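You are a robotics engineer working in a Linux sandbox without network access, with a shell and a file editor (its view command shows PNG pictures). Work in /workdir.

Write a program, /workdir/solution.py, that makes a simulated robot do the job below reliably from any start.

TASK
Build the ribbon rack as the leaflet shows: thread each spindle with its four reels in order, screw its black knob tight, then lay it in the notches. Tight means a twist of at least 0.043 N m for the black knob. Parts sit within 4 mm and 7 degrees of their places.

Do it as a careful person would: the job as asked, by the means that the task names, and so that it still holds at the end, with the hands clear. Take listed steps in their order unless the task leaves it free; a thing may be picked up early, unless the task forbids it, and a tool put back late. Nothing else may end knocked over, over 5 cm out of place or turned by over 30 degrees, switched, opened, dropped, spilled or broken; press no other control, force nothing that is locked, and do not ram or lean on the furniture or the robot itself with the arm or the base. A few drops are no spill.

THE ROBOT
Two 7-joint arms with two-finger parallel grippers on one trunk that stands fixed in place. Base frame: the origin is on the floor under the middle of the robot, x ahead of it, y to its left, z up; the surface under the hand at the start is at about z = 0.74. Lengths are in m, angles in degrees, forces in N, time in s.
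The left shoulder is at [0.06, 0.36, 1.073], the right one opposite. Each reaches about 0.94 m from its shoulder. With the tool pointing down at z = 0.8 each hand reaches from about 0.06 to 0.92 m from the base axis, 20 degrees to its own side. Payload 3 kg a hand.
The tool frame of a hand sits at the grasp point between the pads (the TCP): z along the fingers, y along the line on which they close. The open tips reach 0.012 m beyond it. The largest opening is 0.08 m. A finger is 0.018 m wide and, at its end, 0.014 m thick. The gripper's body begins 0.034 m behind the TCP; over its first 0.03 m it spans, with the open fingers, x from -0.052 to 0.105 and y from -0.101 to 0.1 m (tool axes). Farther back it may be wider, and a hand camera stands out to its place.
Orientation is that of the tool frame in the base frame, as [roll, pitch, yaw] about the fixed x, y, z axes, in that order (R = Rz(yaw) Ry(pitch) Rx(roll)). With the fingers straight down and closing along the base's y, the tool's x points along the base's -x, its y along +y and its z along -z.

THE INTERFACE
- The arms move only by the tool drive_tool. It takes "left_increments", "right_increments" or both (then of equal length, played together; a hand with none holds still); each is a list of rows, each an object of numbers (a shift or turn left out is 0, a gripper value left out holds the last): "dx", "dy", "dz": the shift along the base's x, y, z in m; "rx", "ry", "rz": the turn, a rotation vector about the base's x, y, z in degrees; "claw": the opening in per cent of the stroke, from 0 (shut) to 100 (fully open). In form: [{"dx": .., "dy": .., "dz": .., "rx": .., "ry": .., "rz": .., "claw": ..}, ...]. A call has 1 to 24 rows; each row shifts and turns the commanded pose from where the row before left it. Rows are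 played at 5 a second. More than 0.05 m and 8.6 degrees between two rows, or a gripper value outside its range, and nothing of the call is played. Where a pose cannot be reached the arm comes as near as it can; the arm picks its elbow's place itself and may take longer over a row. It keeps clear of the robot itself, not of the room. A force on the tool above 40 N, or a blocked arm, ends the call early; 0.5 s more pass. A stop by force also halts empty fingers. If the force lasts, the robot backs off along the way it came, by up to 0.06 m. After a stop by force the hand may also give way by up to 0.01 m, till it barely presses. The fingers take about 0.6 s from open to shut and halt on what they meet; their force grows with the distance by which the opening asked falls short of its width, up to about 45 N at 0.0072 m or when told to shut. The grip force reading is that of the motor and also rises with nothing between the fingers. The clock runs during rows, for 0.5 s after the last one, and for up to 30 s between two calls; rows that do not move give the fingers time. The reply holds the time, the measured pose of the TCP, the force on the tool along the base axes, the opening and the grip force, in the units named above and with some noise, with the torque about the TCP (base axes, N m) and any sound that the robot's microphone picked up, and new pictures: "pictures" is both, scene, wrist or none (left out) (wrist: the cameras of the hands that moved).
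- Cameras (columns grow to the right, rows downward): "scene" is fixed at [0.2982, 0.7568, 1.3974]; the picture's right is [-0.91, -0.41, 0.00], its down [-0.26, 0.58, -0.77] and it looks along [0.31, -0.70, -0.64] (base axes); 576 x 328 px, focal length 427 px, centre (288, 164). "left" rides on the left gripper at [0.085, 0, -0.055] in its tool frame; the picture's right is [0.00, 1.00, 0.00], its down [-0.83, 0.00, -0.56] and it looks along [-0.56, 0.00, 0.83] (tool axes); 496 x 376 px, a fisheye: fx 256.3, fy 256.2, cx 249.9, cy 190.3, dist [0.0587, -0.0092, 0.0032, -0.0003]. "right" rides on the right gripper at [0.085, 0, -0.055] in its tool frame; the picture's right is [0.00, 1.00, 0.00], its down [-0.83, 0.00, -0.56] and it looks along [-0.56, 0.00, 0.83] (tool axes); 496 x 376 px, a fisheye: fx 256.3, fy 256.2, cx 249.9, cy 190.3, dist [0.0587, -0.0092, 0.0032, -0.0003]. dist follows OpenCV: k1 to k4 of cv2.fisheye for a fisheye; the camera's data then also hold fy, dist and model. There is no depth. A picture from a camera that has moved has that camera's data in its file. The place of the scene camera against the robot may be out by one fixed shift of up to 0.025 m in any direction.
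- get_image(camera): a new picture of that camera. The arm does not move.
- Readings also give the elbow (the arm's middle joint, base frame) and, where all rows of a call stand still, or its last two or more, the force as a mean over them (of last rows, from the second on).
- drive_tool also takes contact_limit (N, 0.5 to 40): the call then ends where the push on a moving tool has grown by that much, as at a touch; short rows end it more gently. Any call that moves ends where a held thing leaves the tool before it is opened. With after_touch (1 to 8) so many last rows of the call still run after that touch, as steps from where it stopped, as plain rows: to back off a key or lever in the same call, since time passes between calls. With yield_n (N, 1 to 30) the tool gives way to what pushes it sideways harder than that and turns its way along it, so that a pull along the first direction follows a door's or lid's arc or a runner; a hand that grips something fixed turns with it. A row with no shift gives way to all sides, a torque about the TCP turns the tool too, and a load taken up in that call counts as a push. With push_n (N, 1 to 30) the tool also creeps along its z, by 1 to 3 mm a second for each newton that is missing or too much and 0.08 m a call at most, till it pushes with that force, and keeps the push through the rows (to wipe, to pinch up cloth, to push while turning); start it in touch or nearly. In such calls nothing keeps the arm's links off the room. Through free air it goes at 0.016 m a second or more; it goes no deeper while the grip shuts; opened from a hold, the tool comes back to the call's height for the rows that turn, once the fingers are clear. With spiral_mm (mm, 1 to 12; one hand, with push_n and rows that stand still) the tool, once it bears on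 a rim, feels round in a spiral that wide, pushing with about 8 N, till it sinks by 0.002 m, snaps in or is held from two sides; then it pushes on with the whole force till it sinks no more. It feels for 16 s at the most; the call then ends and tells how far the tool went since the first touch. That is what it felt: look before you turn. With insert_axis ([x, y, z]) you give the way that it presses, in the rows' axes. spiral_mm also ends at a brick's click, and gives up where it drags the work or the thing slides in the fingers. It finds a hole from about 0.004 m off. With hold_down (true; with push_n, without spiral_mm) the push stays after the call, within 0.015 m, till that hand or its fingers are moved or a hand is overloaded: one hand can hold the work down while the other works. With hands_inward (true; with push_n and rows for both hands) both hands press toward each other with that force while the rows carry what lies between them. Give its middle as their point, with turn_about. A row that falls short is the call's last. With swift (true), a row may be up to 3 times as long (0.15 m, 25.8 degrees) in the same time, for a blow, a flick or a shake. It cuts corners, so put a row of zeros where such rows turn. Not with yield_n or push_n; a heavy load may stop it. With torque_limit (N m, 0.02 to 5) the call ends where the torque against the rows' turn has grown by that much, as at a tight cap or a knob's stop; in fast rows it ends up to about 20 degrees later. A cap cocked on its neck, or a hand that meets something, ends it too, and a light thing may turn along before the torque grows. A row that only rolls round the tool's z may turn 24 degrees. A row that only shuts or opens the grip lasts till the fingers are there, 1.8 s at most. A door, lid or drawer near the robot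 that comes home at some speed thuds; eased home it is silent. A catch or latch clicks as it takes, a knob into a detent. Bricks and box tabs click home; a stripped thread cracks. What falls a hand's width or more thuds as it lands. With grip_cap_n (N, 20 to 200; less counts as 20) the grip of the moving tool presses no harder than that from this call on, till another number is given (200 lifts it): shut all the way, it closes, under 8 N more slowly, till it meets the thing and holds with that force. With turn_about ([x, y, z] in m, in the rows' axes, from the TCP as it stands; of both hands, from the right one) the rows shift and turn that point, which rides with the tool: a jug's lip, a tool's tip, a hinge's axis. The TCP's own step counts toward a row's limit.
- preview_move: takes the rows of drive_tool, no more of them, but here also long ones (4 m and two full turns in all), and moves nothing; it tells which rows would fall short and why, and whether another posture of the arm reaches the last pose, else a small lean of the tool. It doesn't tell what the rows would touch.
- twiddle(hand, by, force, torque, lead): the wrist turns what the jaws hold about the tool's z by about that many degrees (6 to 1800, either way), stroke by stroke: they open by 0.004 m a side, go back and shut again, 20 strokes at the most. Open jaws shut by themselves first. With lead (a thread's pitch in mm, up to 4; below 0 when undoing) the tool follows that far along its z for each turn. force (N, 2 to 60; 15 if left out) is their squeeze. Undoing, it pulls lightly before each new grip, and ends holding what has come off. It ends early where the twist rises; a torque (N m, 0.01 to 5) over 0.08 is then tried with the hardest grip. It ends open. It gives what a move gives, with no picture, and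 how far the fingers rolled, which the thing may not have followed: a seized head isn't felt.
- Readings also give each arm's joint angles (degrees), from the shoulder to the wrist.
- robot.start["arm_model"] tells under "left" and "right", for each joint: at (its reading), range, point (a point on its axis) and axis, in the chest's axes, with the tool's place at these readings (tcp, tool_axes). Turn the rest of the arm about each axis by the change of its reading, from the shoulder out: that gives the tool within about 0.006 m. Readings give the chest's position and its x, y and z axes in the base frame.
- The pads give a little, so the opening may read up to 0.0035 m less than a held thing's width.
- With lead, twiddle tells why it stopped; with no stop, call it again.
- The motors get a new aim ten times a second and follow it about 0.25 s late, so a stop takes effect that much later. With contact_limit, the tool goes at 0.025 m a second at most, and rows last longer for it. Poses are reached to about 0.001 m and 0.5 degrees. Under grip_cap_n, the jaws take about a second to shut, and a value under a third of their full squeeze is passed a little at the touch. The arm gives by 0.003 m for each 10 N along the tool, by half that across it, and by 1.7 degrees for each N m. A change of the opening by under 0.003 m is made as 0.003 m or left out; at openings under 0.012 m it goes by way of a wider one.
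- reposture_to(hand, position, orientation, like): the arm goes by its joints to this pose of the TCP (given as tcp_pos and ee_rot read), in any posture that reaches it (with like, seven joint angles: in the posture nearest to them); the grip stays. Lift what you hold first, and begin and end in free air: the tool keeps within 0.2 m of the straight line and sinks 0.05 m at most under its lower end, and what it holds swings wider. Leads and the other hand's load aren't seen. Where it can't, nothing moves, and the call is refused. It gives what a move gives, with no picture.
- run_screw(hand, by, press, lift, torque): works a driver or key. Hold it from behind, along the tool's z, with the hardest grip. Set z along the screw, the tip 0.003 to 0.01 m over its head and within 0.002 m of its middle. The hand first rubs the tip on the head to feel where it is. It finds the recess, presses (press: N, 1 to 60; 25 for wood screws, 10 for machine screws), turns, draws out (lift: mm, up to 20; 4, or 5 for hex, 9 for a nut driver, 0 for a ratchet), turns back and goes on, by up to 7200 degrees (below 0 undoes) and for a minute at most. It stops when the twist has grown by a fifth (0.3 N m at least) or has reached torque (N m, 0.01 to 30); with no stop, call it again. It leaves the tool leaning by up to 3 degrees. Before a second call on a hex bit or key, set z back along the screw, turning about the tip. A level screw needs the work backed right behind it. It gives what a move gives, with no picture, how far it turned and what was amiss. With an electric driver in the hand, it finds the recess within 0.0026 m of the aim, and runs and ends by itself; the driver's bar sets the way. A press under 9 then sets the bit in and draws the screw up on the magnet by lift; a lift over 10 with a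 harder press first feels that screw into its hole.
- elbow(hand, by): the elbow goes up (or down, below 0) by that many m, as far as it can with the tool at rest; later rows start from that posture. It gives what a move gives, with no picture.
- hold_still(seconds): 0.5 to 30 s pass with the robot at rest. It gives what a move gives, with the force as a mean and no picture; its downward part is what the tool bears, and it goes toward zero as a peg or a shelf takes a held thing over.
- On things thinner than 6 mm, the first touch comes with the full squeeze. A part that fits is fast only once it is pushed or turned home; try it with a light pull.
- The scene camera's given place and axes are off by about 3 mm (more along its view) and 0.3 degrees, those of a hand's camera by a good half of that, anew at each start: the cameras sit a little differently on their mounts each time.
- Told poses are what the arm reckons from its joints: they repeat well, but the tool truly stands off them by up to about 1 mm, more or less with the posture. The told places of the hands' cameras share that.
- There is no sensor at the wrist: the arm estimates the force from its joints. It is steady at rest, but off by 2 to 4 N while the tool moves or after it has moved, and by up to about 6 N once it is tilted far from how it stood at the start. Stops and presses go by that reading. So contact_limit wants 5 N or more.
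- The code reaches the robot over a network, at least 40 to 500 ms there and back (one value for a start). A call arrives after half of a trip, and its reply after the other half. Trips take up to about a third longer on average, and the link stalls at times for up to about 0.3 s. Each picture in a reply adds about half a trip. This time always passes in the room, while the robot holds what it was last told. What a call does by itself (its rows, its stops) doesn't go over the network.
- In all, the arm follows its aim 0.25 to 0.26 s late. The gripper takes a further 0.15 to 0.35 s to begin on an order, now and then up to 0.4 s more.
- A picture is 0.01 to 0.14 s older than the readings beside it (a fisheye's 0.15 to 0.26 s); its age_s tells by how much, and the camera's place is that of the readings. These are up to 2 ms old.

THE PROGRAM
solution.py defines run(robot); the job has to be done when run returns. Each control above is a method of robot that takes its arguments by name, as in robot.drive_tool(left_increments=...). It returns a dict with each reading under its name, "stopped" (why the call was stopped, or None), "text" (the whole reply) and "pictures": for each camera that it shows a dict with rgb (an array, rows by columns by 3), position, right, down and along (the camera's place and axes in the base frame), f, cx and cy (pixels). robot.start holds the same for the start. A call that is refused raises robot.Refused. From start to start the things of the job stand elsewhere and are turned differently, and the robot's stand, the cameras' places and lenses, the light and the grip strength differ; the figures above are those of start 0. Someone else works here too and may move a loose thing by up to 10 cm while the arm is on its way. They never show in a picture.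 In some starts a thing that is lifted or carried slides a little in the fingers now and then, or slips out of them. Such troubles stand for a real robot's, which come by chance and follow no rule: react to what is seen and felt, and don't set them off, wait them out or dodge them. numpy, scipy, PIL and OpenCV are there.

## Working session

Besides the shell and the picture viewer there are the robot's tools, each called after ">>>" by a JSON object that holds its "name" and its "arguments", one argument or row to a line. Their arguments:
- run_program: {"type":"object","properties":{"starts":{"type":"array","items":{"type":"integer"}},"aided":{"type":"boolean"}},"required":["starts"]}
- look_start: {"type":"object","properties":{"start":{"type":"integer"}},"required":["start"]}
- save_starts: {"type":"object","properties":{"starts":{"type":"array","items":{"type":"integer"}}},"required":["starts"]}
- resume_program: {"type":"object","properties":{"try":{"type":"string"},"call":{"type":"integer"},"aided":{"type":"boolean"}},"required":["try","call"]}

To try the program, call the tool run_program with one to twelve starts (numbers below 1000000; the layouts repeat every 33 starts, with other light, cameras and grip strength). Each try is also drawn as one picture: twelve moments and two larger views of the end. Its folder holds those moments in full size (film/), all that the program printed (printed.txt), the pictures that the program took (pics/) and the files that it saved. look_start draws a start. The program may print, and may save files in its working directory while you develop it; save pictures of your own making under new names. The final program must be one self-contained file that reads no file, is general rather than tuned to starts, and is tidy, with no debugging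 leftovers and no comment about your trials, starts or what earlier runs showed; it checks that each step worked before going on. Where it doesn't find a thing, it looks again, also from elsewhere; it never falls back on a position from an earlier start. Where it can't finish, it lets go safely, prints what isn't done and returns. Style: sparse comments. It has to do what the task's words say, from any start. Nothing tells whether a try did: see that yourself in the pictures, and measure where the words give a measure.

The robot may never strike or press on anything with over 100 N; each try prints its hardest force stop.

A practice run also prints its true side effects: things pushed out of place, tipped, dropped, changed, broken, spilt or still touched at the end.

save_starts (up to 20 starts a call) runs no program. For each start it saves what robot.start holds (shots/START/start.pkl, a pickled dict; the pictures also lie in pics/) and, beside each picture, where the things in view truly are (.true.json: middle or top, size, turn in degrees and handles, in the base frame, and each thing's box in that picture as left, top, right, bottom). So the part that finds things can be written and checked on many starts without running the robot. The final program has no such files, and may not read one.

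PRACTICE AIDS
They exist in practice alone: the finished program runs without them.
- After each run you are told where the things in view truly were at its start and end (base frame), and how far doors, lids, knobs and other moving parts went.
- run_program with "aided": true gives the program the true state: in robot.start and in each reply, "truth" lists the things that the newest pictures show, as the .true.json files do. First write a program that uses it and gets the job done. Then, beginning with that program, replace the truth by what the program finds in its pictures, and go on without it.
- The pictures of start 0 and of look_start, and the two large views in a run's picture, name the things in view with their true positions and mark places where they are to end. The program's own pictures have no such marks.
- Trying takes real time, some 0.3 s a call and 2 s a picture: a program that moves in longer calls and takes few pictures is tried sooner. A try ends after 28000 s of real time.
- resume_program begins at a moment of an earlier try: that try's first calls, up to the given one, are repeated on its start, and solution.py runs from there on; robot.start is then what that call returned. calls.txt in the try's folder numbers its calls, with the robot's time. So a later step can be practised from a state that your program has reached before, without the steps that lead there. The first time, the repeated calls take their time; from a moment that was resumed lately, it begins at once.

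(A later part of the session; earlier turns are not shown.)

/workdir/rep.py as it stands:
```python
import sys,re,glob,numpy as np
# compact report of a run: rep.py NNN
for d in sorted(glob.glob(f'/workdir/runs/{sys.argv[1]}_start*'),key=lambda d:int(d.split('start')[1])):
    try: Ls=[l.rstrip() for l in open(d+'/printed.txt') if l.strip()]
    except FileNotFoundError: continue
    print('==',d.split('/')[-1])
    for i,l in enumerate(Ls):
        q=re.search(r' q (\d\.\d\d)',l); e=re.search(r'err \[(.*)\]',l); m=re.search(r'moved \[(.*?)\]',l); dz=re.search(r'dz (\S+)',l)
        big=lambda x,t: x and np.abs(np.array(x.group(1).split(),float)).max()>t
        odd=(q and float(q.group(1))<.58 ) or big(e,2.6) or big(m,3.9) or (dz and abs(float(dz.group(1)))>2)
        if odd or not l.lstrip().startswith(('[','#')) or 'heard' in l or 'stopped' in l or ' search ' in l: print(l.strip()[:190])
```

>>> {"name": "run_program", "arguments": {
  "starts": [0,3,9,23,31,1],
  "aided": true
}}

```text
start 0: the program ran to its end; ended at 1193 s after 727 calls; force stops 0; side effects: none; picture: runs/017_start0/film.png
truly, at the start (base frame, m): rack base middle [0.616, 0.216, 0.747], turned 8.0 degrees; notched cheek middle [0.749, 0.45, 0.783], turned -95.0 degrees; notched cheek middle [0.744, 0.397, 0.783], turned -95.0 degrees; wooden spindle middle [0.766, 0.084, 0.807], turned 10.0 degrees; red ribbon reel middle [0.762, -0.127, 0.752], turned -57.0 degrees; orange ribbon reel middle [0.743, -0.049, 0.752], turned 87.0 degrees; yellow ribbon reel middle [0.499, 0.046, 0.752], turned -175.0 degrees; green ribbon reel middle [0.648, 0.059, 0.752], turned 41.0 degrees; wooden spindle middle [0.566, 0.35, 0.807], turned 152.0 degrees; teal ribbon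 reel middle [0.574, -0.043, 0.752], turned 148.0 degrees; blue ribbon reel middle [0.526, -0.175, 0.752], turned 7.0 degrees; purple ribbon reel middle [0.829, 0.17, 0.752], turned -45.0 degrees; pink ribbon reel middle [0.671, -0.14, 0.752], turned -145.0 degrees; black knob middle [0.799, 0.258, 0.755], turned -168.0 degrees; black knob middle [0.497, 0.381, 0.755], turned -86.0 degrees; cheek block middle [0.747, 0.424, 0.748], turned -95.0 degrees
truly, at the end (base frame, m): rack base middle [0.616, 0.216, 0.747], turned 8.0 degrees; notched cheek middle [0.675, 0.225, 0.781], turned -172.0 degrees; notched cheek middle [0.558, 0.208, 0.781], turned -172.0 degrees; wooden spindle middle [0.609, 0.181, 0.796], turned 98.0 degrees; red ribbon reel middle [0.584, 0.178, 0.795], turned -82.0 degrees; orange ribbon reel middle [0.61, 0.181, 0.795], turned 98.0 degrees; yellow ribbon reel middle [0.634, 0.185, 0.795], turned -82.0 degrees; green ribbon reel middle [0.658, 0.188, 0.795], turned 98.0 degrees; wooden spindle middle [0.599, 0.248, 0.796], turned 98.0 degrees; teal ribbon reel middle [0.574, 0.245, 0.795], turned -81.0 degrees; blue ribbon reel middle [0.601, 0.248, 0.795], turned 99.0 degrees; purple ribbon reel middle [0.625, 0.252, 0.795], turned -82.0 degrees; pink ribbon reel middle [0.649, 0.255, 0.795], turned -82.0 degrees; black knob middle [0.685, 0.192, 0.796], turned -82.0 degrees; black knob middle [0.676, 0.259, 0.796], turned 99.0 degrees; cheek block middle [0.747, 0.424, 0.748], turned -95.0 degrees

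start 3: the program ran to its end; ended at 1159 s after 763 calls; force stops 0; side effects: none; picture: runs/017_start3/film.png
truly, at the start (base frame, m): rack base middle [0.583, 0.185, 0.747], turned -5.0 degrees; notched cheek middle [0.781, 0.296, 0.783], turned -87.0 degrees; notched cheek middle [0.784, 0.242, 0.783], turned -87.0 degrees; wooden spindle middle [0.651, 0.334, 0.807], turned -34.0 degrees; red ribbon reel middle [0.639, -0.194, 0.752], turned -151.0 degrees; orange ribbon reel middle [0.524, -0.103, 0.752], turned -33.0 degrees; yellow ribbon reel middle [0.755, -0.137, 0.752], turned -41.0 degrees; green ribbon reel middle [0.734, -0.241, 0.752], turned -146.0 degrees; wooden spindle middle [0.773, 0.145, 0.807], turned 32.0 degrees; teal ribbon reel middle [0.602, -0.321, 0.752], turned -81.0 degrees; blue ribbon reel middle [0.693, 0.032, 0.752], turned -31.0 degrees; purple ribbon reel middle [0.618, -0.059, 0.752], turned -83.0 degrees; pink ribbon reel middle [0.81, -0.013, 0.752], turned 120.0 degrees; black knob middle [0.559, 0.421, 0.755], turned 168.0 degrees; black knob middle [0.901, 0.33, 0.755], turned 164.0 degrees
truly, at the end (base frame, m): rack base middle [0.583, 0.185, 0.747], turned -5.0 degrees; notched cheek middle [0.642, 0.18, 0.781], turned 175.0 degrees; notched cheek middle [0.524, 0.19, 0.781], turned 175.0 degrees; wooden spindle middle [0.575, 0.22, 0.796], turned -95.0 degrees; red ribbon reel middle [0.543, 0.154, 0.795], turned -95.0 degrees; orange ribbon reel middle [0.57, 0.152, 0.795], turned -95.0 degrees; yellow ribbon reel middle [0.594, 0.15, 0.795], turned -95.0 degrees; green ribbon reel middle [0.618, 0.148, 0.795], turned 85.0 degrees; wooden spindle middle [0.569, 0.152, 0.796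], turned -95.0 degrees; teal ribbon reel middle [0.549, 0.223, 0.795], turned -95.0 degrees; blue ribbon reel middle [0.576, 0.22, 0.795], turned -94.0 degrees; purple ribbon reel middle [0.6, 0.218, 0.795], turned -94.0 degrees; pink ribbon reel middle [0.624, 0.216, 0.795], turned 85.0 degrees; black knob middle [0.646, 0.145, 0.796], turned -96.0 degrees; black knob middle [0.652, 0.214, 0.796], turned -95.0 degrees

start 9: the program ran to its end; ended at 1366 s after 836 calls; force stops 0; side effects: none; picture: runs/017_start9/film.png
truly, at the start (base frame, m): rack base middle [0.73, 0.14, 0.747], turned -90.0 degrees; notched cheek middle [0.796, 0.331, 0.783], turned -94.0 degrees; notched cheek middle [0.792, 0.277, 0.783], turned -94.0 degrees; wooden spindle middle [0.535, 0.157, 0.807], turned 50.0 degrees; red ribbon reel middle [0.731, -0.312, 0.752], turned -80.0 degrees; orange ribbon reel middle [0.6, -0.234, 0.752], turned -43.0 degrees; yellow ribbon reel middle [0.733, -0.027, 0.752], turned 143.0 degrees; green ribbon reel middle [0.642, -0.042, 0.752], turned 162.0 degrees; wooden spindle middle [0.681, 0.415, 0.807], turned -82.0 degrees; teal ribbon reel middle [0.828, -0.038, 0.752], turned -178.0 degrees; blue ribbon reel middle [0.553, 0.034, 0.752], turned -74.0 degrees; purple ribbon reel middle [0.915, -0.134, 0.752], turned -77.0 degrees; pink ribbon reel middle [0.637, -0.14, 0.752], turned -97.0 degrees; black knob middle [0.62, 0.263, 0.755], turned 141.0 degrees; black knob middle [0.687, 0.315, 0.755], turned -141.0 degrees; cheek block middle [0.794, 0.304, 0.748], turned -94.0 degrees
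truly, at the end (base frame, m): rack base middle [0.729, 0.14, 0.747], turned -90.0 degrees; notched cheek middle [0.729, 0.082, 0.781], turned -90.0 degrees; notched cheek middle [0.729, 0.199, 0.781], turned -90.0 degrees; wooden spindle middle [0.695, 0.153, 0.796], turned -180.0 degrees; red ribbon reel middle [0.695, 0.178, 0.795], turned -180.0 degrees; orange ribbon reel middle [0.695, 0.152, 0.795], turned -180.0 degrees; yellow ribbon reel middle [0.695, 0.128, 0.795], turned 0.0 degrees; green ribbon reel middle [0.696, 0.103, 0.795], turned 0.0 degrees; wooden spindle middle [0.763, 0.153, 0.796], turned -180.0 degrees; teal ribbon reel middle [0.763, 0.178, 0.795], turned -180.0 degrees; blue ribbon reel middle [0.763, 0.152, 0.795], turned 0.0 degrees; purple ribbon reel middle [0.763, 0.127, 0.795], turned -179.0 degrees; pink ribbon reel middle [0.763, 0.103, 0.795], turned -180.0 degrees; black knob middle [0.695, 0.076, 0.796], turned 0.0 degrees; black knob middle [0.763, 0.075, 0.796], turned -180.0 degrees

start 23: the program ran to its end; ended at 1445 s after 766 calls; force stops 0; side effects: none; picture: runs/017_start23/film.png
truly, at the start (base frame, m): rack base middle [0.8, -0.004, 0.747], turned 115.0 degrees; notched cheek middle [0.831, 0.237, 0.783], turned -90.0 degrees; notched cheek middle [0.831, 0.183, 0.783], turned -90.0 degrees; wooden spindle middle [0.677, 0.276, 0.807], turned 138.0 degrees; red ribbon reel middle [0.859, -0.277, 0.752], turned -58.0 degrees; orange ribbon reel middle [0.7, -0.291, 0.752], turned 100.0 degrees; yellow ribbon reel middle [0.573, -0.019, 0.752], turned 106.0 degrees; green ribbon reel middle [0.8, -0.374, 0.752], turned -150.0 degrees; wooden spindle middle [0.626, 0.052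, 0.807], turned -78.0 degrees; teal ribbon reel middle [0.679, -0.375, 0.752], turned -146.0 degrees; blue ribbon reel middle [0.551, 0.086, 0.752], turned 152.0 degrees; purple ribbon reel middle [0.609, -0.209, 0.752], turned 175.0 degrees; pink ribbon reel middle [0.783, -0.18, 0.752], turned -22.0 degrees; black knob middle [0.615, 0.22, 0.755], turned -161.0 degrees; black knob middle [0.721, 0.204, 0.755], turned -34.0 degrees; cheek block middle [0.831, 0.21, 0.748], turned -90.0 degrees
truly, at the end (base frame, m): rack base middle [0.799, -0.004, 0.747], turned 115.0 degrees; notched cheek middle [0.775, 0.05, 0.781], turned -65.0 degrees; notched cheek middle [0.825, -0.057, 0.781], turned -65.0 degrees; wooden spindle middle [0.774, -0.03, 0.796], turned 25.0 degrees; red ribbon reel middle [0.847, -0.023, 0.795], turned -155.0 degrees; orange ribbon reel middle [0.836, 0.0, 0.795], turned -155.0 degrees; yellow ribbon reel middle [0.825, 0.023, 0.795], turned 26.0 degrees; green ribbon reel middle [0.815, 0.045, 0.795], turned 25.0 degrees; wooden spindle middle [0.836, 0.0, 0.796], turned -154.0 degrees; teal ribbon reel middle [0.785, -0.053, 0.795], turned 26.0 degrees; blue ribbon reel middle [0.775, -0.032, 0.795], turned -155.0 degrees; purple ribbon reel middle [0.763, -0.007, 0.795], turned 25.0 degrees; pink ribbon reel middle [0.753, 0.015, 0.795], turned -155.0 degrees; black knob middle [0.803, 0.07, 0.796], turned -155.0 degrees; black knob middle [0.741, 0.04, 0.796], turned 25.0 degrees

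start 31: the program ran to its end; ended at 1408 s after 823 calls; force stops 0; side effects: none; picture: runs/017_start31/film.png
truly, at the start (base frame, m): rack base middle [0.73, 0.04, 0.747], turned -90.0 degrees; notched cheek middle [0.75, 0.264, 0.783], turned -69.0 degrees; notched cheek middle [0.77, 0.214, 0.783], turned -69.0 degrees; wooden spindle middle [0.616, 0.273, 0.807], turned -116.0 degrees; red ribbon reel middle [0.866, -0.087, 0.752], turned -33.0 degrees; orange ribbon reel middle [0.777, -0.115, 0.752], turned 76.0 degrees; yellow ribbon reel middle [0.673, -0.127, 0.752], turned 76.0 degrees; green ribbon reel middle [0.878, 0.074, 0.752], turned 43.0 degrees; wooden spindle middle [0.632, 0.185, 0.807], turned 10.0 degrees; teal ribbon reel middle [0.578, -0.125, 0.752], turned -104.0 degrees; blue ribbon reel middle [0.639, -0.248, 0.752], turned -123.0 degrees; purple ribbon reel middle [0.821, -0.21, 0.752], turned -39.0 degrees; pink ribbon reel middle [0.596, 0.004, 0.752], turned 76.0 degrees; black knob middle [0.564, 0.341, 0.755], turned 72.0 degrees; black knob middle [0.549, 0.269, 0.755], turned 160.0 degrees; cheek block middle [0.76, 0.239, 0.748], turned -69.0 degrees
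truly, at the end (base frame, m): rack base middle [0.73, 0.04, 0.747], turned -90.0 degrees; notched cheek middle [0.729, -0.019, 0.781], turned -90.0 degrees; notched cheek middle [0.729, 0.099, 0.781], turned -90.0 degrees; wooden spindle middle [0.616, 0.273, 0.807], turned -116.0 degrees; red ribbon reel middle [0.866, -0.089, 0.752], turned -34.0 degrees; orange ribbon reel middle [0.777, -0.115, 0.752], turned 76.0 degrees; yellow ribbon reel middle [0.673, -0.127, 0.752], turned 76.0 degrees; green ribbon reel middle [0.878, 0.074, 0.752], turned 43.0 degrees; wooden spindle middle [0.57, 0.169, 0.807], turned 2.0 degrees; teal ribbon reel middle [0.578, -0.125, 0.752], turned -104.0 degrees; blue ribbon reel middle [0.639, -0.248, 0.752], turned -123.0 degrees; purple ribbon reel middle [0.821, -0.21, 0.752], turned -39.0 degrees; pink ribbon reel middle [0.596, 0.004, 0.752], turned 76.0 degrees; black knob middle [0.564, 0.341, 0.755], turned 72.0 degrees; black knob middle [0.549, 0.269, 0.755], turned 160.0 degrees

start 1: the program ran to its end; ended at 1308 s after 857 calls; force stops 0; side effects: none; picture: runs/017_start1/film.png
truly, at the start (base frame, m): rack base middle [0.571, 0.125, 0.747], turned -174.0 degrees; notched cheek middle [0.793, 0.291, 0.783], turned -90.0 degrees; notched cheek middle [0.793, 0.237, 0.783], turned -90.0 degrees; wooden spindle middle [0.863, 0.358, 0.807], turned 149.0 degrees; red ribbon reel middle [0.518, -0.176, 0.752], turned 68.0 degrees; orange ribbon reel middle [0.628, -0.154, 0.752], turned 74.0 degrees; yellow ribbon reel middle [0.677, -0.07, 0.752], turned -110.0 degrees; green ribbon reel middle [0.792, -0.043, 0.752], turned 124.0 degrees; wooden spindle middle [0.796, 0.052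, 0.807], turned -15.0 degrees; teal ribbon reel middle [0.681, -0.337, 0.752], turned 159.0 degrees; blue ribbon reel middle [0.721, 0.125, 0.752], turned -116.0 degrees; purple ribbon reel middle [0.552, -0.26, 0.752], turned -23.0 degrees; pink ribbon reel middle [0.521, -0.018, 0.752], turned -160.0 degrees; black knob middle [0.607, 0.35, 0.755], turned -149.0 degrees; black knob middle [0.787, 0.416, 0.755], turned 125.0 degrees
truly, at the end (base frame, m): rack base middle [0.571, 0.126, 0.747], turned -174.0 degrees; notched cheek middle [0.512, 0.119, 0.781], turned -174.0 degrees; notched cheek middle [0.629, 0.133, 0.781], turned -174.0 degrees; wooden spindle middle [0.587, 0.094, 0.796], turned 96.0 degrees; red ribbon reel middle [0.605, 0.165, 0.795], turned 96.0 degrees; orange ribbon reel middle [0.578, 0.162, 0.795], turned 96.0 degrees; yellow ribbon reel middle [0.554, 0.159, 0.795], turned 96.0 degrees; green ribbon reel middle [0.53, 0.156, 0.795], turned 96.0 degrees; wooden spindle middle [0.58, 0.162, 0.796], turned -84.0 degrees; teal ribbon reel middle [0.612, 0.097, 0.795], turned -81.0 degrees; blue ribbon reel middle [0.588, 0.094, 0.795], turned -83.0 degrees; purple ribbon reel middle [0.562, 0.091, 0.795], turned -84.0 degrees; pink ribbon reel middle [0.538, 0.088, 0.795], turned -81.0 degrees; black knob middle [0.503, 0.153, 0.796], turned -84.0 degrees; black knob middle [0.51, 0.085, 0.796], turned -83.0 degrees
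```

```bash
cd /workdir; python3 rep.py 017
```

```text
== 017_start0
Trouble: the left arm fell short.
[487] #87 t769 seated blue False q 0.03 n 876
The rack is built.
cpu 52.08510623 calls 727
== 017_start1
[176] drive_tool travel/move/drive ['stopped in row 5 (right hand): the held thing left the tool; the commanded pose is now the measured one']
Trouble: the yellow reel slipped out.
[231] #51 t319 seated yellow False q 0.02 n 775
[231] #51 t319 search yellow lost False [ 0.6831 -0.0607  0.74  ] tilt 0 err [0.1 0.3 0. ]
#62 g/pick knob q 0.00 n 87 moved [0. 0. 0.] err [-17.4  76.9   0.5]
Trouble: the front knob is not where it was.
[334] #76 t466 seated knob False q 0.03 n 492
[334] #76 t466 search knob lost False [0.6239 0.273  0.74  ] tilt 0 err [-0.1 -0.   0.5]
#78 g/pick knob q 0.55 n 78 moved [0.7 0.3 0. ] err [-0.   0.4 -0.5]
#107 grasp blue q 0.95 moved [ 1.6 -0.1  5.4] [ 0.   0.8 -0. ] err [0.2 1.1 0.3]
Trouble: the right arm fell short.
Trouble: the right arm fell short.
Trouble: the right arm fell short.
#150 g/lower base q 0.57 n 363 moved [ 0.4 -0.   0. ] err [ 0.1 -0.  -0. ]
The rack is built.
cpu 57.67860304 calls 857
== 017_start3
[160] #33 t228 lower orange at [ 0.7094 -0.0611  0.826 ] dz 1.0 F [ 1.2 -1.1 -2. ] err [-0.6 -1.1  4. ]
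#37 g/pick yellow q 0.84 n 176 moved [ 0.2 -0.7  0. ] err [ 0.7 -2.9  0. ]
#38 grasp yellow q 0.95 moved [ 0.6 -0.3  7.1] [ 0.1  1.1 -0. ] err [-0.5 -1.4 -0.5]
[202] drive_tool travel/move/drive ['heard: thud', 'stopped in row 5 (right hand): the held thing left the tool; the commanded pose is now the measured one']
Trouble: the green reel slipped out.
[257] #56 t352 seated green False q 0.00 n 838
[257] #56 t352 search green lost False [ 0.7322 -0.2392  0.74  ] tilt 0 err [ 0.2 -1.2  0. ]
Trouble: the left arm fell short.
[473] #88 t703 seated teal False q 0.00 n 297
#131 g/lower base q 0.56 n 352 moved [0.3 0.4 0. ] err [ 0.1 -0.4 -0. ]
The rack is built.
cpu 54.072244171 calls 763
== 017_start9
#42 g/pick knob q 0.00 n 85 moved [0. 0. 0.] err [33.2 62.1  0.5]
Trouble: the front knob is not where it was.
[251] #56 t373 seated knob False q 0.03 n 248
[251] #56 t373 search knob lost False [0.587  0.2007 0.74  ] tilt 0 err [ 0.  -0.3  0.5]
#58 g/pick knob q 0.46 n 67 moved [0. 0. 0.] err [ 0.7  0.  -0.5]
Trouble: the front knob is not where it was.
[319] #72 t493 seated knob False q 0.03 n 202
#120 g/pick knob q 0.56 n 74 moved [-0.7 -0.   0. ] err [-0.4  0.1 -0.5]
Trouble: the left arm fell short.
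Trouble: the left arm fell short.
The rack is built.
cpu 79.460492885 calls 836
== 017_start23
[179] drive_tool travel/move/drive ['heard: thud', 'stopped in row 9 (right hand): the held thing left the tool; the commanded pose is now the measured one']
Trouble: the orange reel slipped out.
[234] #50 t416 seated orange False q 0.02 n 763
[234] #50 t416 search orange lost False [ 0.6883 -0.2783  0.74  ] tilt 0 err [-0.7 -1.3  0. ]
#61 g/pick green q 0.00 n 166 moved [0. 0. 0.] err [ 73.  -35.4   0. ]
Trouble: the green reel is not where it was.
[341] #75 t600 seated green False q 0.01 n 827
[341] #75 t600 search green lost False [ 0.7251 -0.3411  0.74  ] tilt 0 err [-0.9 -1.1  0. ]
[752] #140 t1416 seated spindle True q 0.57 n 321
[762] #143 t1434 seated cheek True q 0.50 n 308
The rack is built.
cpu 55.49417478 calls 766
== 017_start31
[55] #13 t78 search spindle lost True [0.   0.   0.74] tilt 0 err [-632. -185.   -0.]
Trouble: not found: spindle.
[111] #27 t186 search base lost False [0.7307 0.0411 0.74  ] tilt 0 err [0.7 1.1 0. ]
[111] #27 t186 search block lost False [0.7612 0.239  0.74  ] tilt 0
[111] #27 t186 search spindle lost False [0.6191 0.2733 0.74  ] tilt 0 err [ 3.1  0.3 -0. ]
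[111] #27 t186 search spindle lost True [0.   0.   0.74] tilt 0 err [-632. -185.   -0.]
[111] #27 t186 search red lost False [ 0.866  -0.0851  0.74  ] tilt 0 err [-0.   1.9  0. ]
[111] #27 t186 search orange lost False [ 0.777 -0.113  0.74 ] tilt 0 err [0. 2. 0.]
[111] #27 t186 search yellow lost False [ 0.6729 -0.1252  0.74  ] tilt 0 err [-0.1  1.8  0. ]
[111] #27 t186 search green lost False [0.8788 0.074  0.74  ] tilt 0 err [ 0.8 -0.   0. ]
[111] #27 t186 search teal lost False [ 0.5783 -0.1232  0.74  ] tilt 0 err [0.3 1.8 0. ]
[111] #27 t186 search blue lost False [ 0.6378 -0.2467  0.74  ] tilt 0 err [-1.2  1.3  0. ]
[111] #27 t186 search purple lost False [ 0.8215 -0.2084  0.74  ] tilt 0 err [0.5 1.6 0. ]
[111] #27 t186 search pink lost False [0.5966 0.0057 0.74  ] tilt 0 err [0.6 1.7 0. ]
[111] #27 t186 search knob lost False [0.5669 0.3409 0.74  ] tilt 0 err [ 2.9 -0.1  0.5]
[111] #27 t186 search knob lost False [0.5484 0.2687 0.74  ] tilt 0 err [-0.6 -0.3  0.5]
Trouble: not found: spindle.
[168] #41 t294 search base lost False [0.7308 0.0409 0.74  ] tilt 0 err [0.8 0.9 0. ]
[168] #41 t294 search block lost False [0.7614 0.239  0.74  ] tilt 0
[168] #41 t294 search spindle lost False [0.6195 0.2734 0.74  ] tilt 0 err [ 3.5  0.4 -0. ]
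[168] #41 t294 search spindle lost True [0.   0.   0.74] tilt 0 err [-632. -185.   -0.]
[168] #41 t294 search red lost False [ 0.8658 -0.0854  0.74  ] tilt 0 err [-0.2  1.6  0. ]
[168] #41 t294 search orange lost False [ 0.777  -0.1128  0.74  ] tilt 0 err [-0.   2.2  0. ]
[168] #41 t294 search yellow lost False [ 0.6728 -0.1249  0.74  ] tilt 0 err [-0.2  2.1  0. ]
[168] #41 t294 search green lost False [0.8787 0.074  0.74  ] tilt 0 err [0.7 0.  0. ]
[168] #41 t294 search teal lost False [ 0.5792 -0.123   0.74  ] tilt 0 err [1.2 2.  0. ]
[168] #41 t294 search blue lost False [ 0.6378 -0.2466  0.74  ] tilt 0 err [-1.2  1.4  0. ]
[168] #41 t294 search purple lost False [ 0.8212 -0.2086  0.74  ] tilt 0 err [0.2 1.4 0. ]
[168] #41 t294 search pink lost False [0.5976 0.0057 0.74  ] tilt 0 err [1.6 1.7 0. ]
[168] #41 t294 search knob lost False [0.5669 0.3411 0.74  ] tilt 0 err [2.9 0.1 0.5]
[168] #41 t294 search knob lost False [0.5518 0.2693 0.74  ] tilt 0 err [2.8 0.3 0.5]
Trouble: not found: spindle.
[225] #55 t401 search base lost False [0.7307 0.0417 0.74  ] tilt 0 err [0.7 1.7 0. ]
[225] #55 t401 search block lost False [0.7607 0.2394 0.74  ] tilt 0
[225] #55 t401 search spindle lost False [0.6192 0.2734 0.74  ] tilt 0 err [ 3.2  0.4 -0. ]
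[225] #55 t401 search spindle lost True [0.   0.   0.74] tilt 0 err [-632. -185.   -0.]
[225] #55 t401 search red lost False [ 0.8656 -0.0849  0.74  ] tilt 0 err [-0.4  2.1  0. ]
[225] #55 t401 search orange lost False [ 0.7768 -0.1129  0.74  ] tilt 0 err [-0.2  2.1  0. ]
[225] #55 t401 search yellow lost False [ 0.6725 -0.1249  0.74  ] tilt 0 err [-0.5  2.1  0. ]
[225] #55 t401 search green lost False [0.8783 0.074  0.74  ] tilt 0 err [0.3 0.  0. ]
[225] #55 t401 search teal lost False [ 0.5795 -0.1227  0.74  ] tilt 0 err [1.5 2.3 0. ]
[225] #55 t401 search blue lost False [ 0.6375 -0.2466  0.74  ] tilt 0 err [-1.5  1.4  0. ]
[225] #55 t401 search purple lost False [ 0.8211 -0.2082  0.74  ] tilt 0 err [0.1 1.8 0. ]
[225] #55 t401 search pink lost False [0.5973 0.0057 0.74  ] tilt 0 err [1.3 1.7 0. ]
[225] #55 t401 search knob lost False [0.5669 0.3411 0.74  ] tilt 0 err [2.9 0.1 0.5]
[225] #55 t401 search knob lost False [0.551 0.269 0.74 ] tilt 0 err [ 2.  -0.   0.5]
Trouble: not found: spindle.
[281] #69 t511 search base lost False [0.7305 0.0408 0.74  ] tilt 0 err [0.5 0.8 0. ]
[281] #69 t511 search block lost False [0.7612 0.2388 0.74  ] tilt 0
[281] #69 t511 search spindle lost False [0.619  0.2733 0.74  ] tilt 0 err [ 3.   0.3 -0. ]
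[281] #69 t511 search spindle lost True [0.   0.   0.74] tilt 0 err [-632. -185.   -0.]
[281] #69 t511 search red lost False [ 0.866  -0.0852  0.74  ] tilt 0 err [0.  1.8 0. ]
[281] #69 t511 search orange lost False [ 0.7773 -0.1129  0.74  ] tilt 0 err [0.3 2.1 0. ]
[281] #69 t511 search yellow lost False [ 0.6714 -0.1244  0.7428] tilt 1 err [-1.6  2.3  2.8]
[281] #69 t511 search green lost False [0.8785 0.0742 0.74  ] tilt 0 err [0.5 0.2 0. ]
[281] #69 t511 search teal lost False [ 0.5783 -0.123   0.74  ] tilt 0 err [0.3 2.  0. ]
[281] #69 t511 search blue lost False [ 0.638  -0.2467  0.74  ] tilt 0 err [-1.   1.3  0. ]
[281] #69 t511 search purple lost False [ 0.8217 -0.2086  0.74  ] tilt 0 err [0.7 1.4 0. ]
[281] #69 t511 search pink lost False [0.5968 0.0054 0.74  ] tilt 0 err [0.8 1.4 0. ]
[281] #69 t511 search knob lost False [0.5668 0.3409 0.74  ] tilt 0 err [ 2.8 -0.1  0.5]
[281] #69 t511 search knob lost False [0.5485 0.2682 0.74  ] tilt 0 err [-0.5 -0.8  0.5]
Trouble: not found: spindle.
[337] #83 t620 search base lost False [0.7309 0.041  0.74  ] tilt 0 err [0.9 1.  0. ]
[337] #83 t620 search block lost False [0.7613 0.2388 0.74  ] tilt 0
[337] #83 t620 search spindle lost False [0.6192 0.273  0.74  ] tilt 0 err [ 3.2 -0.  -0. ]
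[337] #83 t620 search spindle lost False [0.634  0.1856 0.74  ] tilt 0 err [ 2.   0.6 -0. ]
[337] #83 t620 search red lost False [ 0.8619 -0.0856  0.7434] tilt 4 err [-3.3  1.7  3.4]
[337] #83 t620 search orange lost False [ 0.7744 -0.1124  0.743 ] tilt 2 err [-2.3  2.3  3. ]
[337] #83 t620 search yellow lost False [ 0.6714 -0.1245  0.7426] tilt 2 err [-1.6  2.2  2.6]
[337] #83 t620 search green lost False [0.8785 0.074  0.74  ] tilt 0 err [0.5 0.  0. ]
[337] #83 t620 search teal lost False [ 0.5791 -0.1231  0.74  ] tilt 0 err [1.1 1.9 0. ]
[337] #83 t620 search blue lost False [ 0.6378 -0.247   0.74  ] tilt 0 err [-1.2  1.   0. ]
[337] #83 t620 search purple lost False [ 0.8212 -0.2085  0.74  ] tilt 0 err [0.2 1.5 0. ]
[337] #83 t620 search pink lost False [0.5973 0.0056 0.74  ] tilt 0 err [1.3 1.6 0. ]
[337] #83 t620 search knob lost False [0.5665 0.3406 0.74  ] tilt 0 err [ 2.5 -0.4  0.5]
[337] #83 t620 search knob lost False [0.5514 0.2691 0.74  ] tilt 0 err [2.4 0.1 0.5]
#96 g/pick red q 0.59 n 153 moved [ 4.1 -0.5  0. ] err [ 1.3 -0.2  3.4]
#97 g/pick red q 0.48 n 136 moved [0. 0. 0.] err [ 1.3 -0.2  2.4]
Trouble: the red reel is not where it was.
[469] #111 t834 seated red False q 0.00 n 551
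#112 g/pick red q 0.60 n 153 moved [ 4.3 -0.6  0. ] err [ 1.7 -0.3  3.4]
#113 g/pick red q 0.45 n 138 moved [0. 0. 0.] err [1.7 0.7 3.4]
Trouble: the red reel is not where it was.
[535] #127 t940 seated red False q 0.00 n 659
#128 g/pick red q 0.58 n 153 moved [ 4.1 -0.7  0. ] err [1.4 0.1 3.4]
#129 g/pick red q 0.48 n 139 moved [0. 0. 0.] err [1.4 0.1 2.4]
Trouble: the red reel is not where it was.
[602] #143 t1047 seated red False q 0.00 n 460
#144 g/pick red q 0.59 n 152 moved [ 3.9 -0.6  0. ] err [ 1.8 -0.5  3.4]
#145 g/pick red q 0.46 n 136 moved [0. 0. 0.] err [1.8 0.5 3.4]
Trouble: the red reel is not where it was.
[669] #159 t1154 seated red False q 0.00 n 620
#160 g/pick red q 0.58 n 152 moved [ 4.  -0.7  0. ] err [1.6 0.1 3.4]
#161 g/pick red q 0.42 n 139 moved [0. 0. 0.] err [1.6 0.1 3.4]
Trouble: the red reel is not where it was.
[737] #175 t1262 seated red False q 0.00 n 619
#176 g/pick red q 0.57 n 154 moved [ 4.3 -0.5  0. ] err [1.9 0.2 3.4]
#177 g/pick red q 0.43 n 137 moved [0. 0. 0.] err [ 1.9 -0.8  3.4]
Trouble: the red reel is not where it was.
[809] #191 t1374 seated red False q 0.00 n 459
#192 g/pick red q 0.57 n 153 moved [ 3.5 -0.6  0. ] err [ 1.3 -0.2  3.4]
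#193 g/pick red q 0.45 n 137 moved [0. 0. 0.] err [ 1.3 -0.2  3.4]
Trouble: the red reel is not where it was.
Not done: the red reel is not on the front spindle; the orange reel is not on the front spindle; the yellow reel is not on the front spindle; the green reel is not on the front spindle; the 
cpu 220.866248765 calls 823
```

```bash
cd /workdir; wc -l src/*.py; cat hooks.py; cat rep.py; cat build.py
```

```text
  122 src/a_geometry.py
   65 src/b_parts.py
  180 src/c_vision.py
   92 src/d_search.py
  153 src/e_arm.py
  152 src/f_plan.py
  296 src/g_handling.py
  244 src/h_job.py
 1304 total


import pickle as _pk, time as _time, traceback as _tb, functools as _ft
_LOG=[]; _R=[None]
np.set_printoptions(precision=4,suppress=True,linewidth=200)
def _who(n=3): return '/'.join([f.name for f in _tb.extract_stack()[:-2] if f.name[0] not in '<_' and f.name not in('run','build','step')][-n:])
_look=Arm.look
def _logged(self,*a):
    v=_look(self,*a); r=self.readings; _R[0]=r
    _LOG.append(dict(tag=_who(),hand=self.name,told=v.told,width=v.width,truth=r.get('truth'),time=r['time'],joints=self.read('joint angles'),
        pic={k:x for k,x in r['pictures'][self.name].items() if k!='rgb'},png=cv2.imencode('.png',r['pictures'][self.name]['rgb'])[1],mount=self.camera.mount,offset=self.camera.offset,
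        things=[(t.kind,t.T,[(p.tint,p.points) for p in t.pieces[len(t.core):]],t.lost) for t in _J[0].things],held=self.load and _J[0].things.index(self.load)))
    v.number=len(_LOG)-1
    return v
Arm.look=_logged
_J=[None]; _init=Handling.__init__
class _Spy:
    def __init__(s,r): s.r=r; s.n=0
    def __getattr__(s,k):
        f=getattr(s.r,k)
        if not callable(f) or k=='Refused': return f
        def g(**kw):
            o=f(**kw); s.n+=1
            x=[l for l in o['text'].split('\n') if l.startswith('heard') or ('stopped' in l and 'as much as was asked' not in l)]
            if x: print(f'   [{s.n}] {k} {_who()}',x)
            return o
        return g
def _i(self,robot): _J[0]=self; _S[0]=_Spy(robot); _init(self,_S[0])
_S=[None]; Handling.__init__=_i
def _err(thing):
    T=[t for t in (_R[0].get('truth') or []) if thing.kind in t['name'].split() and not (thing.kind=='cheek' and 'block' in t['name'])]
    if not T: return ''
    c=apply(thing.T,UP*{'base':.007,'block':.008,'cheek':.035,'spindle':.067,'knob':.0155}.get(thing.kind,.012))
    t=min(T,key=lambda t:norm(t['centre']-c)); return 'err %s'%((c-t['centre'])*1e3).round(1)
_fit=fit; _Q=[None]; _QQ=[]
def fit(*a,**k):
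    r=_fit(*a,**k); _Q[0]='q %.2f n %d'%r[1:]; _QQ.append(r[1]); return r
def _trace(name,after):
    f=getattr(Job,name)
    def g(self,*a,**k):
        r=f(self,*a,**k); m=after(self,r,*a)
        if m: print(f'[{_S[0].n}] #{len(_LOG)-1} t{self.arms[0].readings["time"]:.0f} {name}',m)
        return r
    setattr(Job,name,g)
_exp=Handling.expect
def _e(self,thing,view):
    b=thing.T
    try: _exp(self,thing,view)
    finally: print(f'    #{view.number} {_who(2)} {thing.kind} {_Q[0]} moved {((thing.T[:3,3]-b[:3,3])*1e3).round(1)} {_err(thing)}')
Handling.expect=_e
_cg=Handling.check_grasp
def _c(self,arm,view):
    b=arm.grasp; t=arm.load; n0=len(_QQ)
    try: _cg(self,arm,view)
    finally: print(f'    #{view.number} grasp {t.kind} q {max(_QQ[n0:]):.2f} moved {((arm.grasp[:3,3]-b[:3,3])*1e3).round(1)} {rotvec(arm.grasp[:3,:3]@b[:3,:3].T).round(1)} {_err(t)}')
Handling.check_grasp=_c
_trace('pick',lambda s,r,arm,t,g:f'{t.kind} {arm.name} lean {norm(yaw_and_lean(arm.tool[:3,:3])[1]):.0f} cost {g.cost:.1f} w {arm.width}')
_trace('hand_over',lambda s,r,*a:'done')
_trace('lower',lambda s,r,arm,goal,*a:f'{arm.load.kind} at {arm.load.T[:3,3]} dz {(arm.load.T[2,3]-goal[2,3])*1e3:.1f} F {arm.read("force")} {_err(arm.load)}')
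_trace('seated',lambda s,r,t,*a:f'{t.kind} {r} {_Q[0]}')
_trace('knob_height',lambda s,r,*a:f'{r*1e3:.2f} {_Q[0]}')
_trace('search',lambda s,r,t,*a:f'{t.kind} lost {t.lost} {t.T[:3,3]} tilt {np.degrees(np.arccos(np.clip(t.T[2,2],-1,1))):.0f} {_err(t)}' if s.surveys>1 or t.lost else '')
_trace('take_stock',lambda s,r:f'leaflet {s.things[-1].T[:3,3]} {bearing(s.things[-1].T[:3,0]):.0f}')
_le=Arm.lift_elbow
def _sw(a):
    w,e=unit(a.links(a.tool)[0]),a.read('elbow')-a.shoulder
    return np.degrees(np.arcsin(unit(e-w*(e@w))@unit(np.cross(UP,w))))
def _l(a):
    b=_sw(a); n=_S[0].n; _le(a)
    if _S[0].n>n: print(f'    [{n}] elbow {b:.0f} -> {_sw(a):.0f}')
Arm.lift_elbow=_l
_st=Job.stroke
def _s(arm,*a):
    F=[]; d=arm.drive
    def dd(*b,**k):
        o=d(*b,**k); F.append(float(arm.read('force')[2])); return o
    arm.drive=dd
    try: r=_st(arm,*a)
    finally: del arm.drive
    a=F; T=_R[0].get('truth') or []
    near=lambda k:min([t for t in T if k in t['name']],key=lambda t:norm(t['centre']-arm.tool[:3,3]),default={'centre':0,'yaw':0})
    print(f'    [{_S[0].n}] stroke',a,'knob',near('knob')['centre'],near('knob')['yaw'],'spindle',near('spindle')['yaw'],'j7',arm.read('joint angles')[6]); return r
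Job.stroke=staticmethod(_s)
_run=run
def run(robot):
    try: _run(robot)
    finally:
        _pk.dump(_LOG,open('log.pkl','wb')); print('cpu',_time.process_time(),'calls',_S[0].n); print(' '*3000)
import sys,re,glob,numpy as np
# compact report of a run: rep.py NNN
for d in sorted(glob.glob(f'/workdir/runs/{sys.argv[1]}_start*'),key=lambda d:int(d.split('start')[1])):
    try: Ls=[l.rstrip() for l in open(d+'/printed.txt') if l.strip()]
    except FileNotFoundError: continue
    print('==',d.split('/')[-1])
    for i,l in enumerate(Ls):
        q=re.search(r' q (\d\.\d\d)',l); e=re.search(r'err \[(.*)\]',l); m=re.search(r'moved \[(.*?)\]',l); dz=re.search(r'dz (\S+)',l)
        big=lambda x,t: x and np.abs(np.array(x.group(1).split(),float)).max()>t
        odd=(q and float(q.group(1))<.58 ) or big(e,2.6) or big(m,3.9) or (dz and abs(float(dz.group(1)))>2)
        if odd or not l.lstrip().startswith(('[','#')) or 'heard' in l or 'stopped' in l or ' search ' in l: print(l.strip()[:190])
import sys,glob
parts=sorted(glob.glob('/workdir/src/[a-z]_*.py'))
extra=[a for a in sys.argv[1:]]
open('/workdir/solution.py','w').write(''.join(open(f).read() for f in parts+extra))
```

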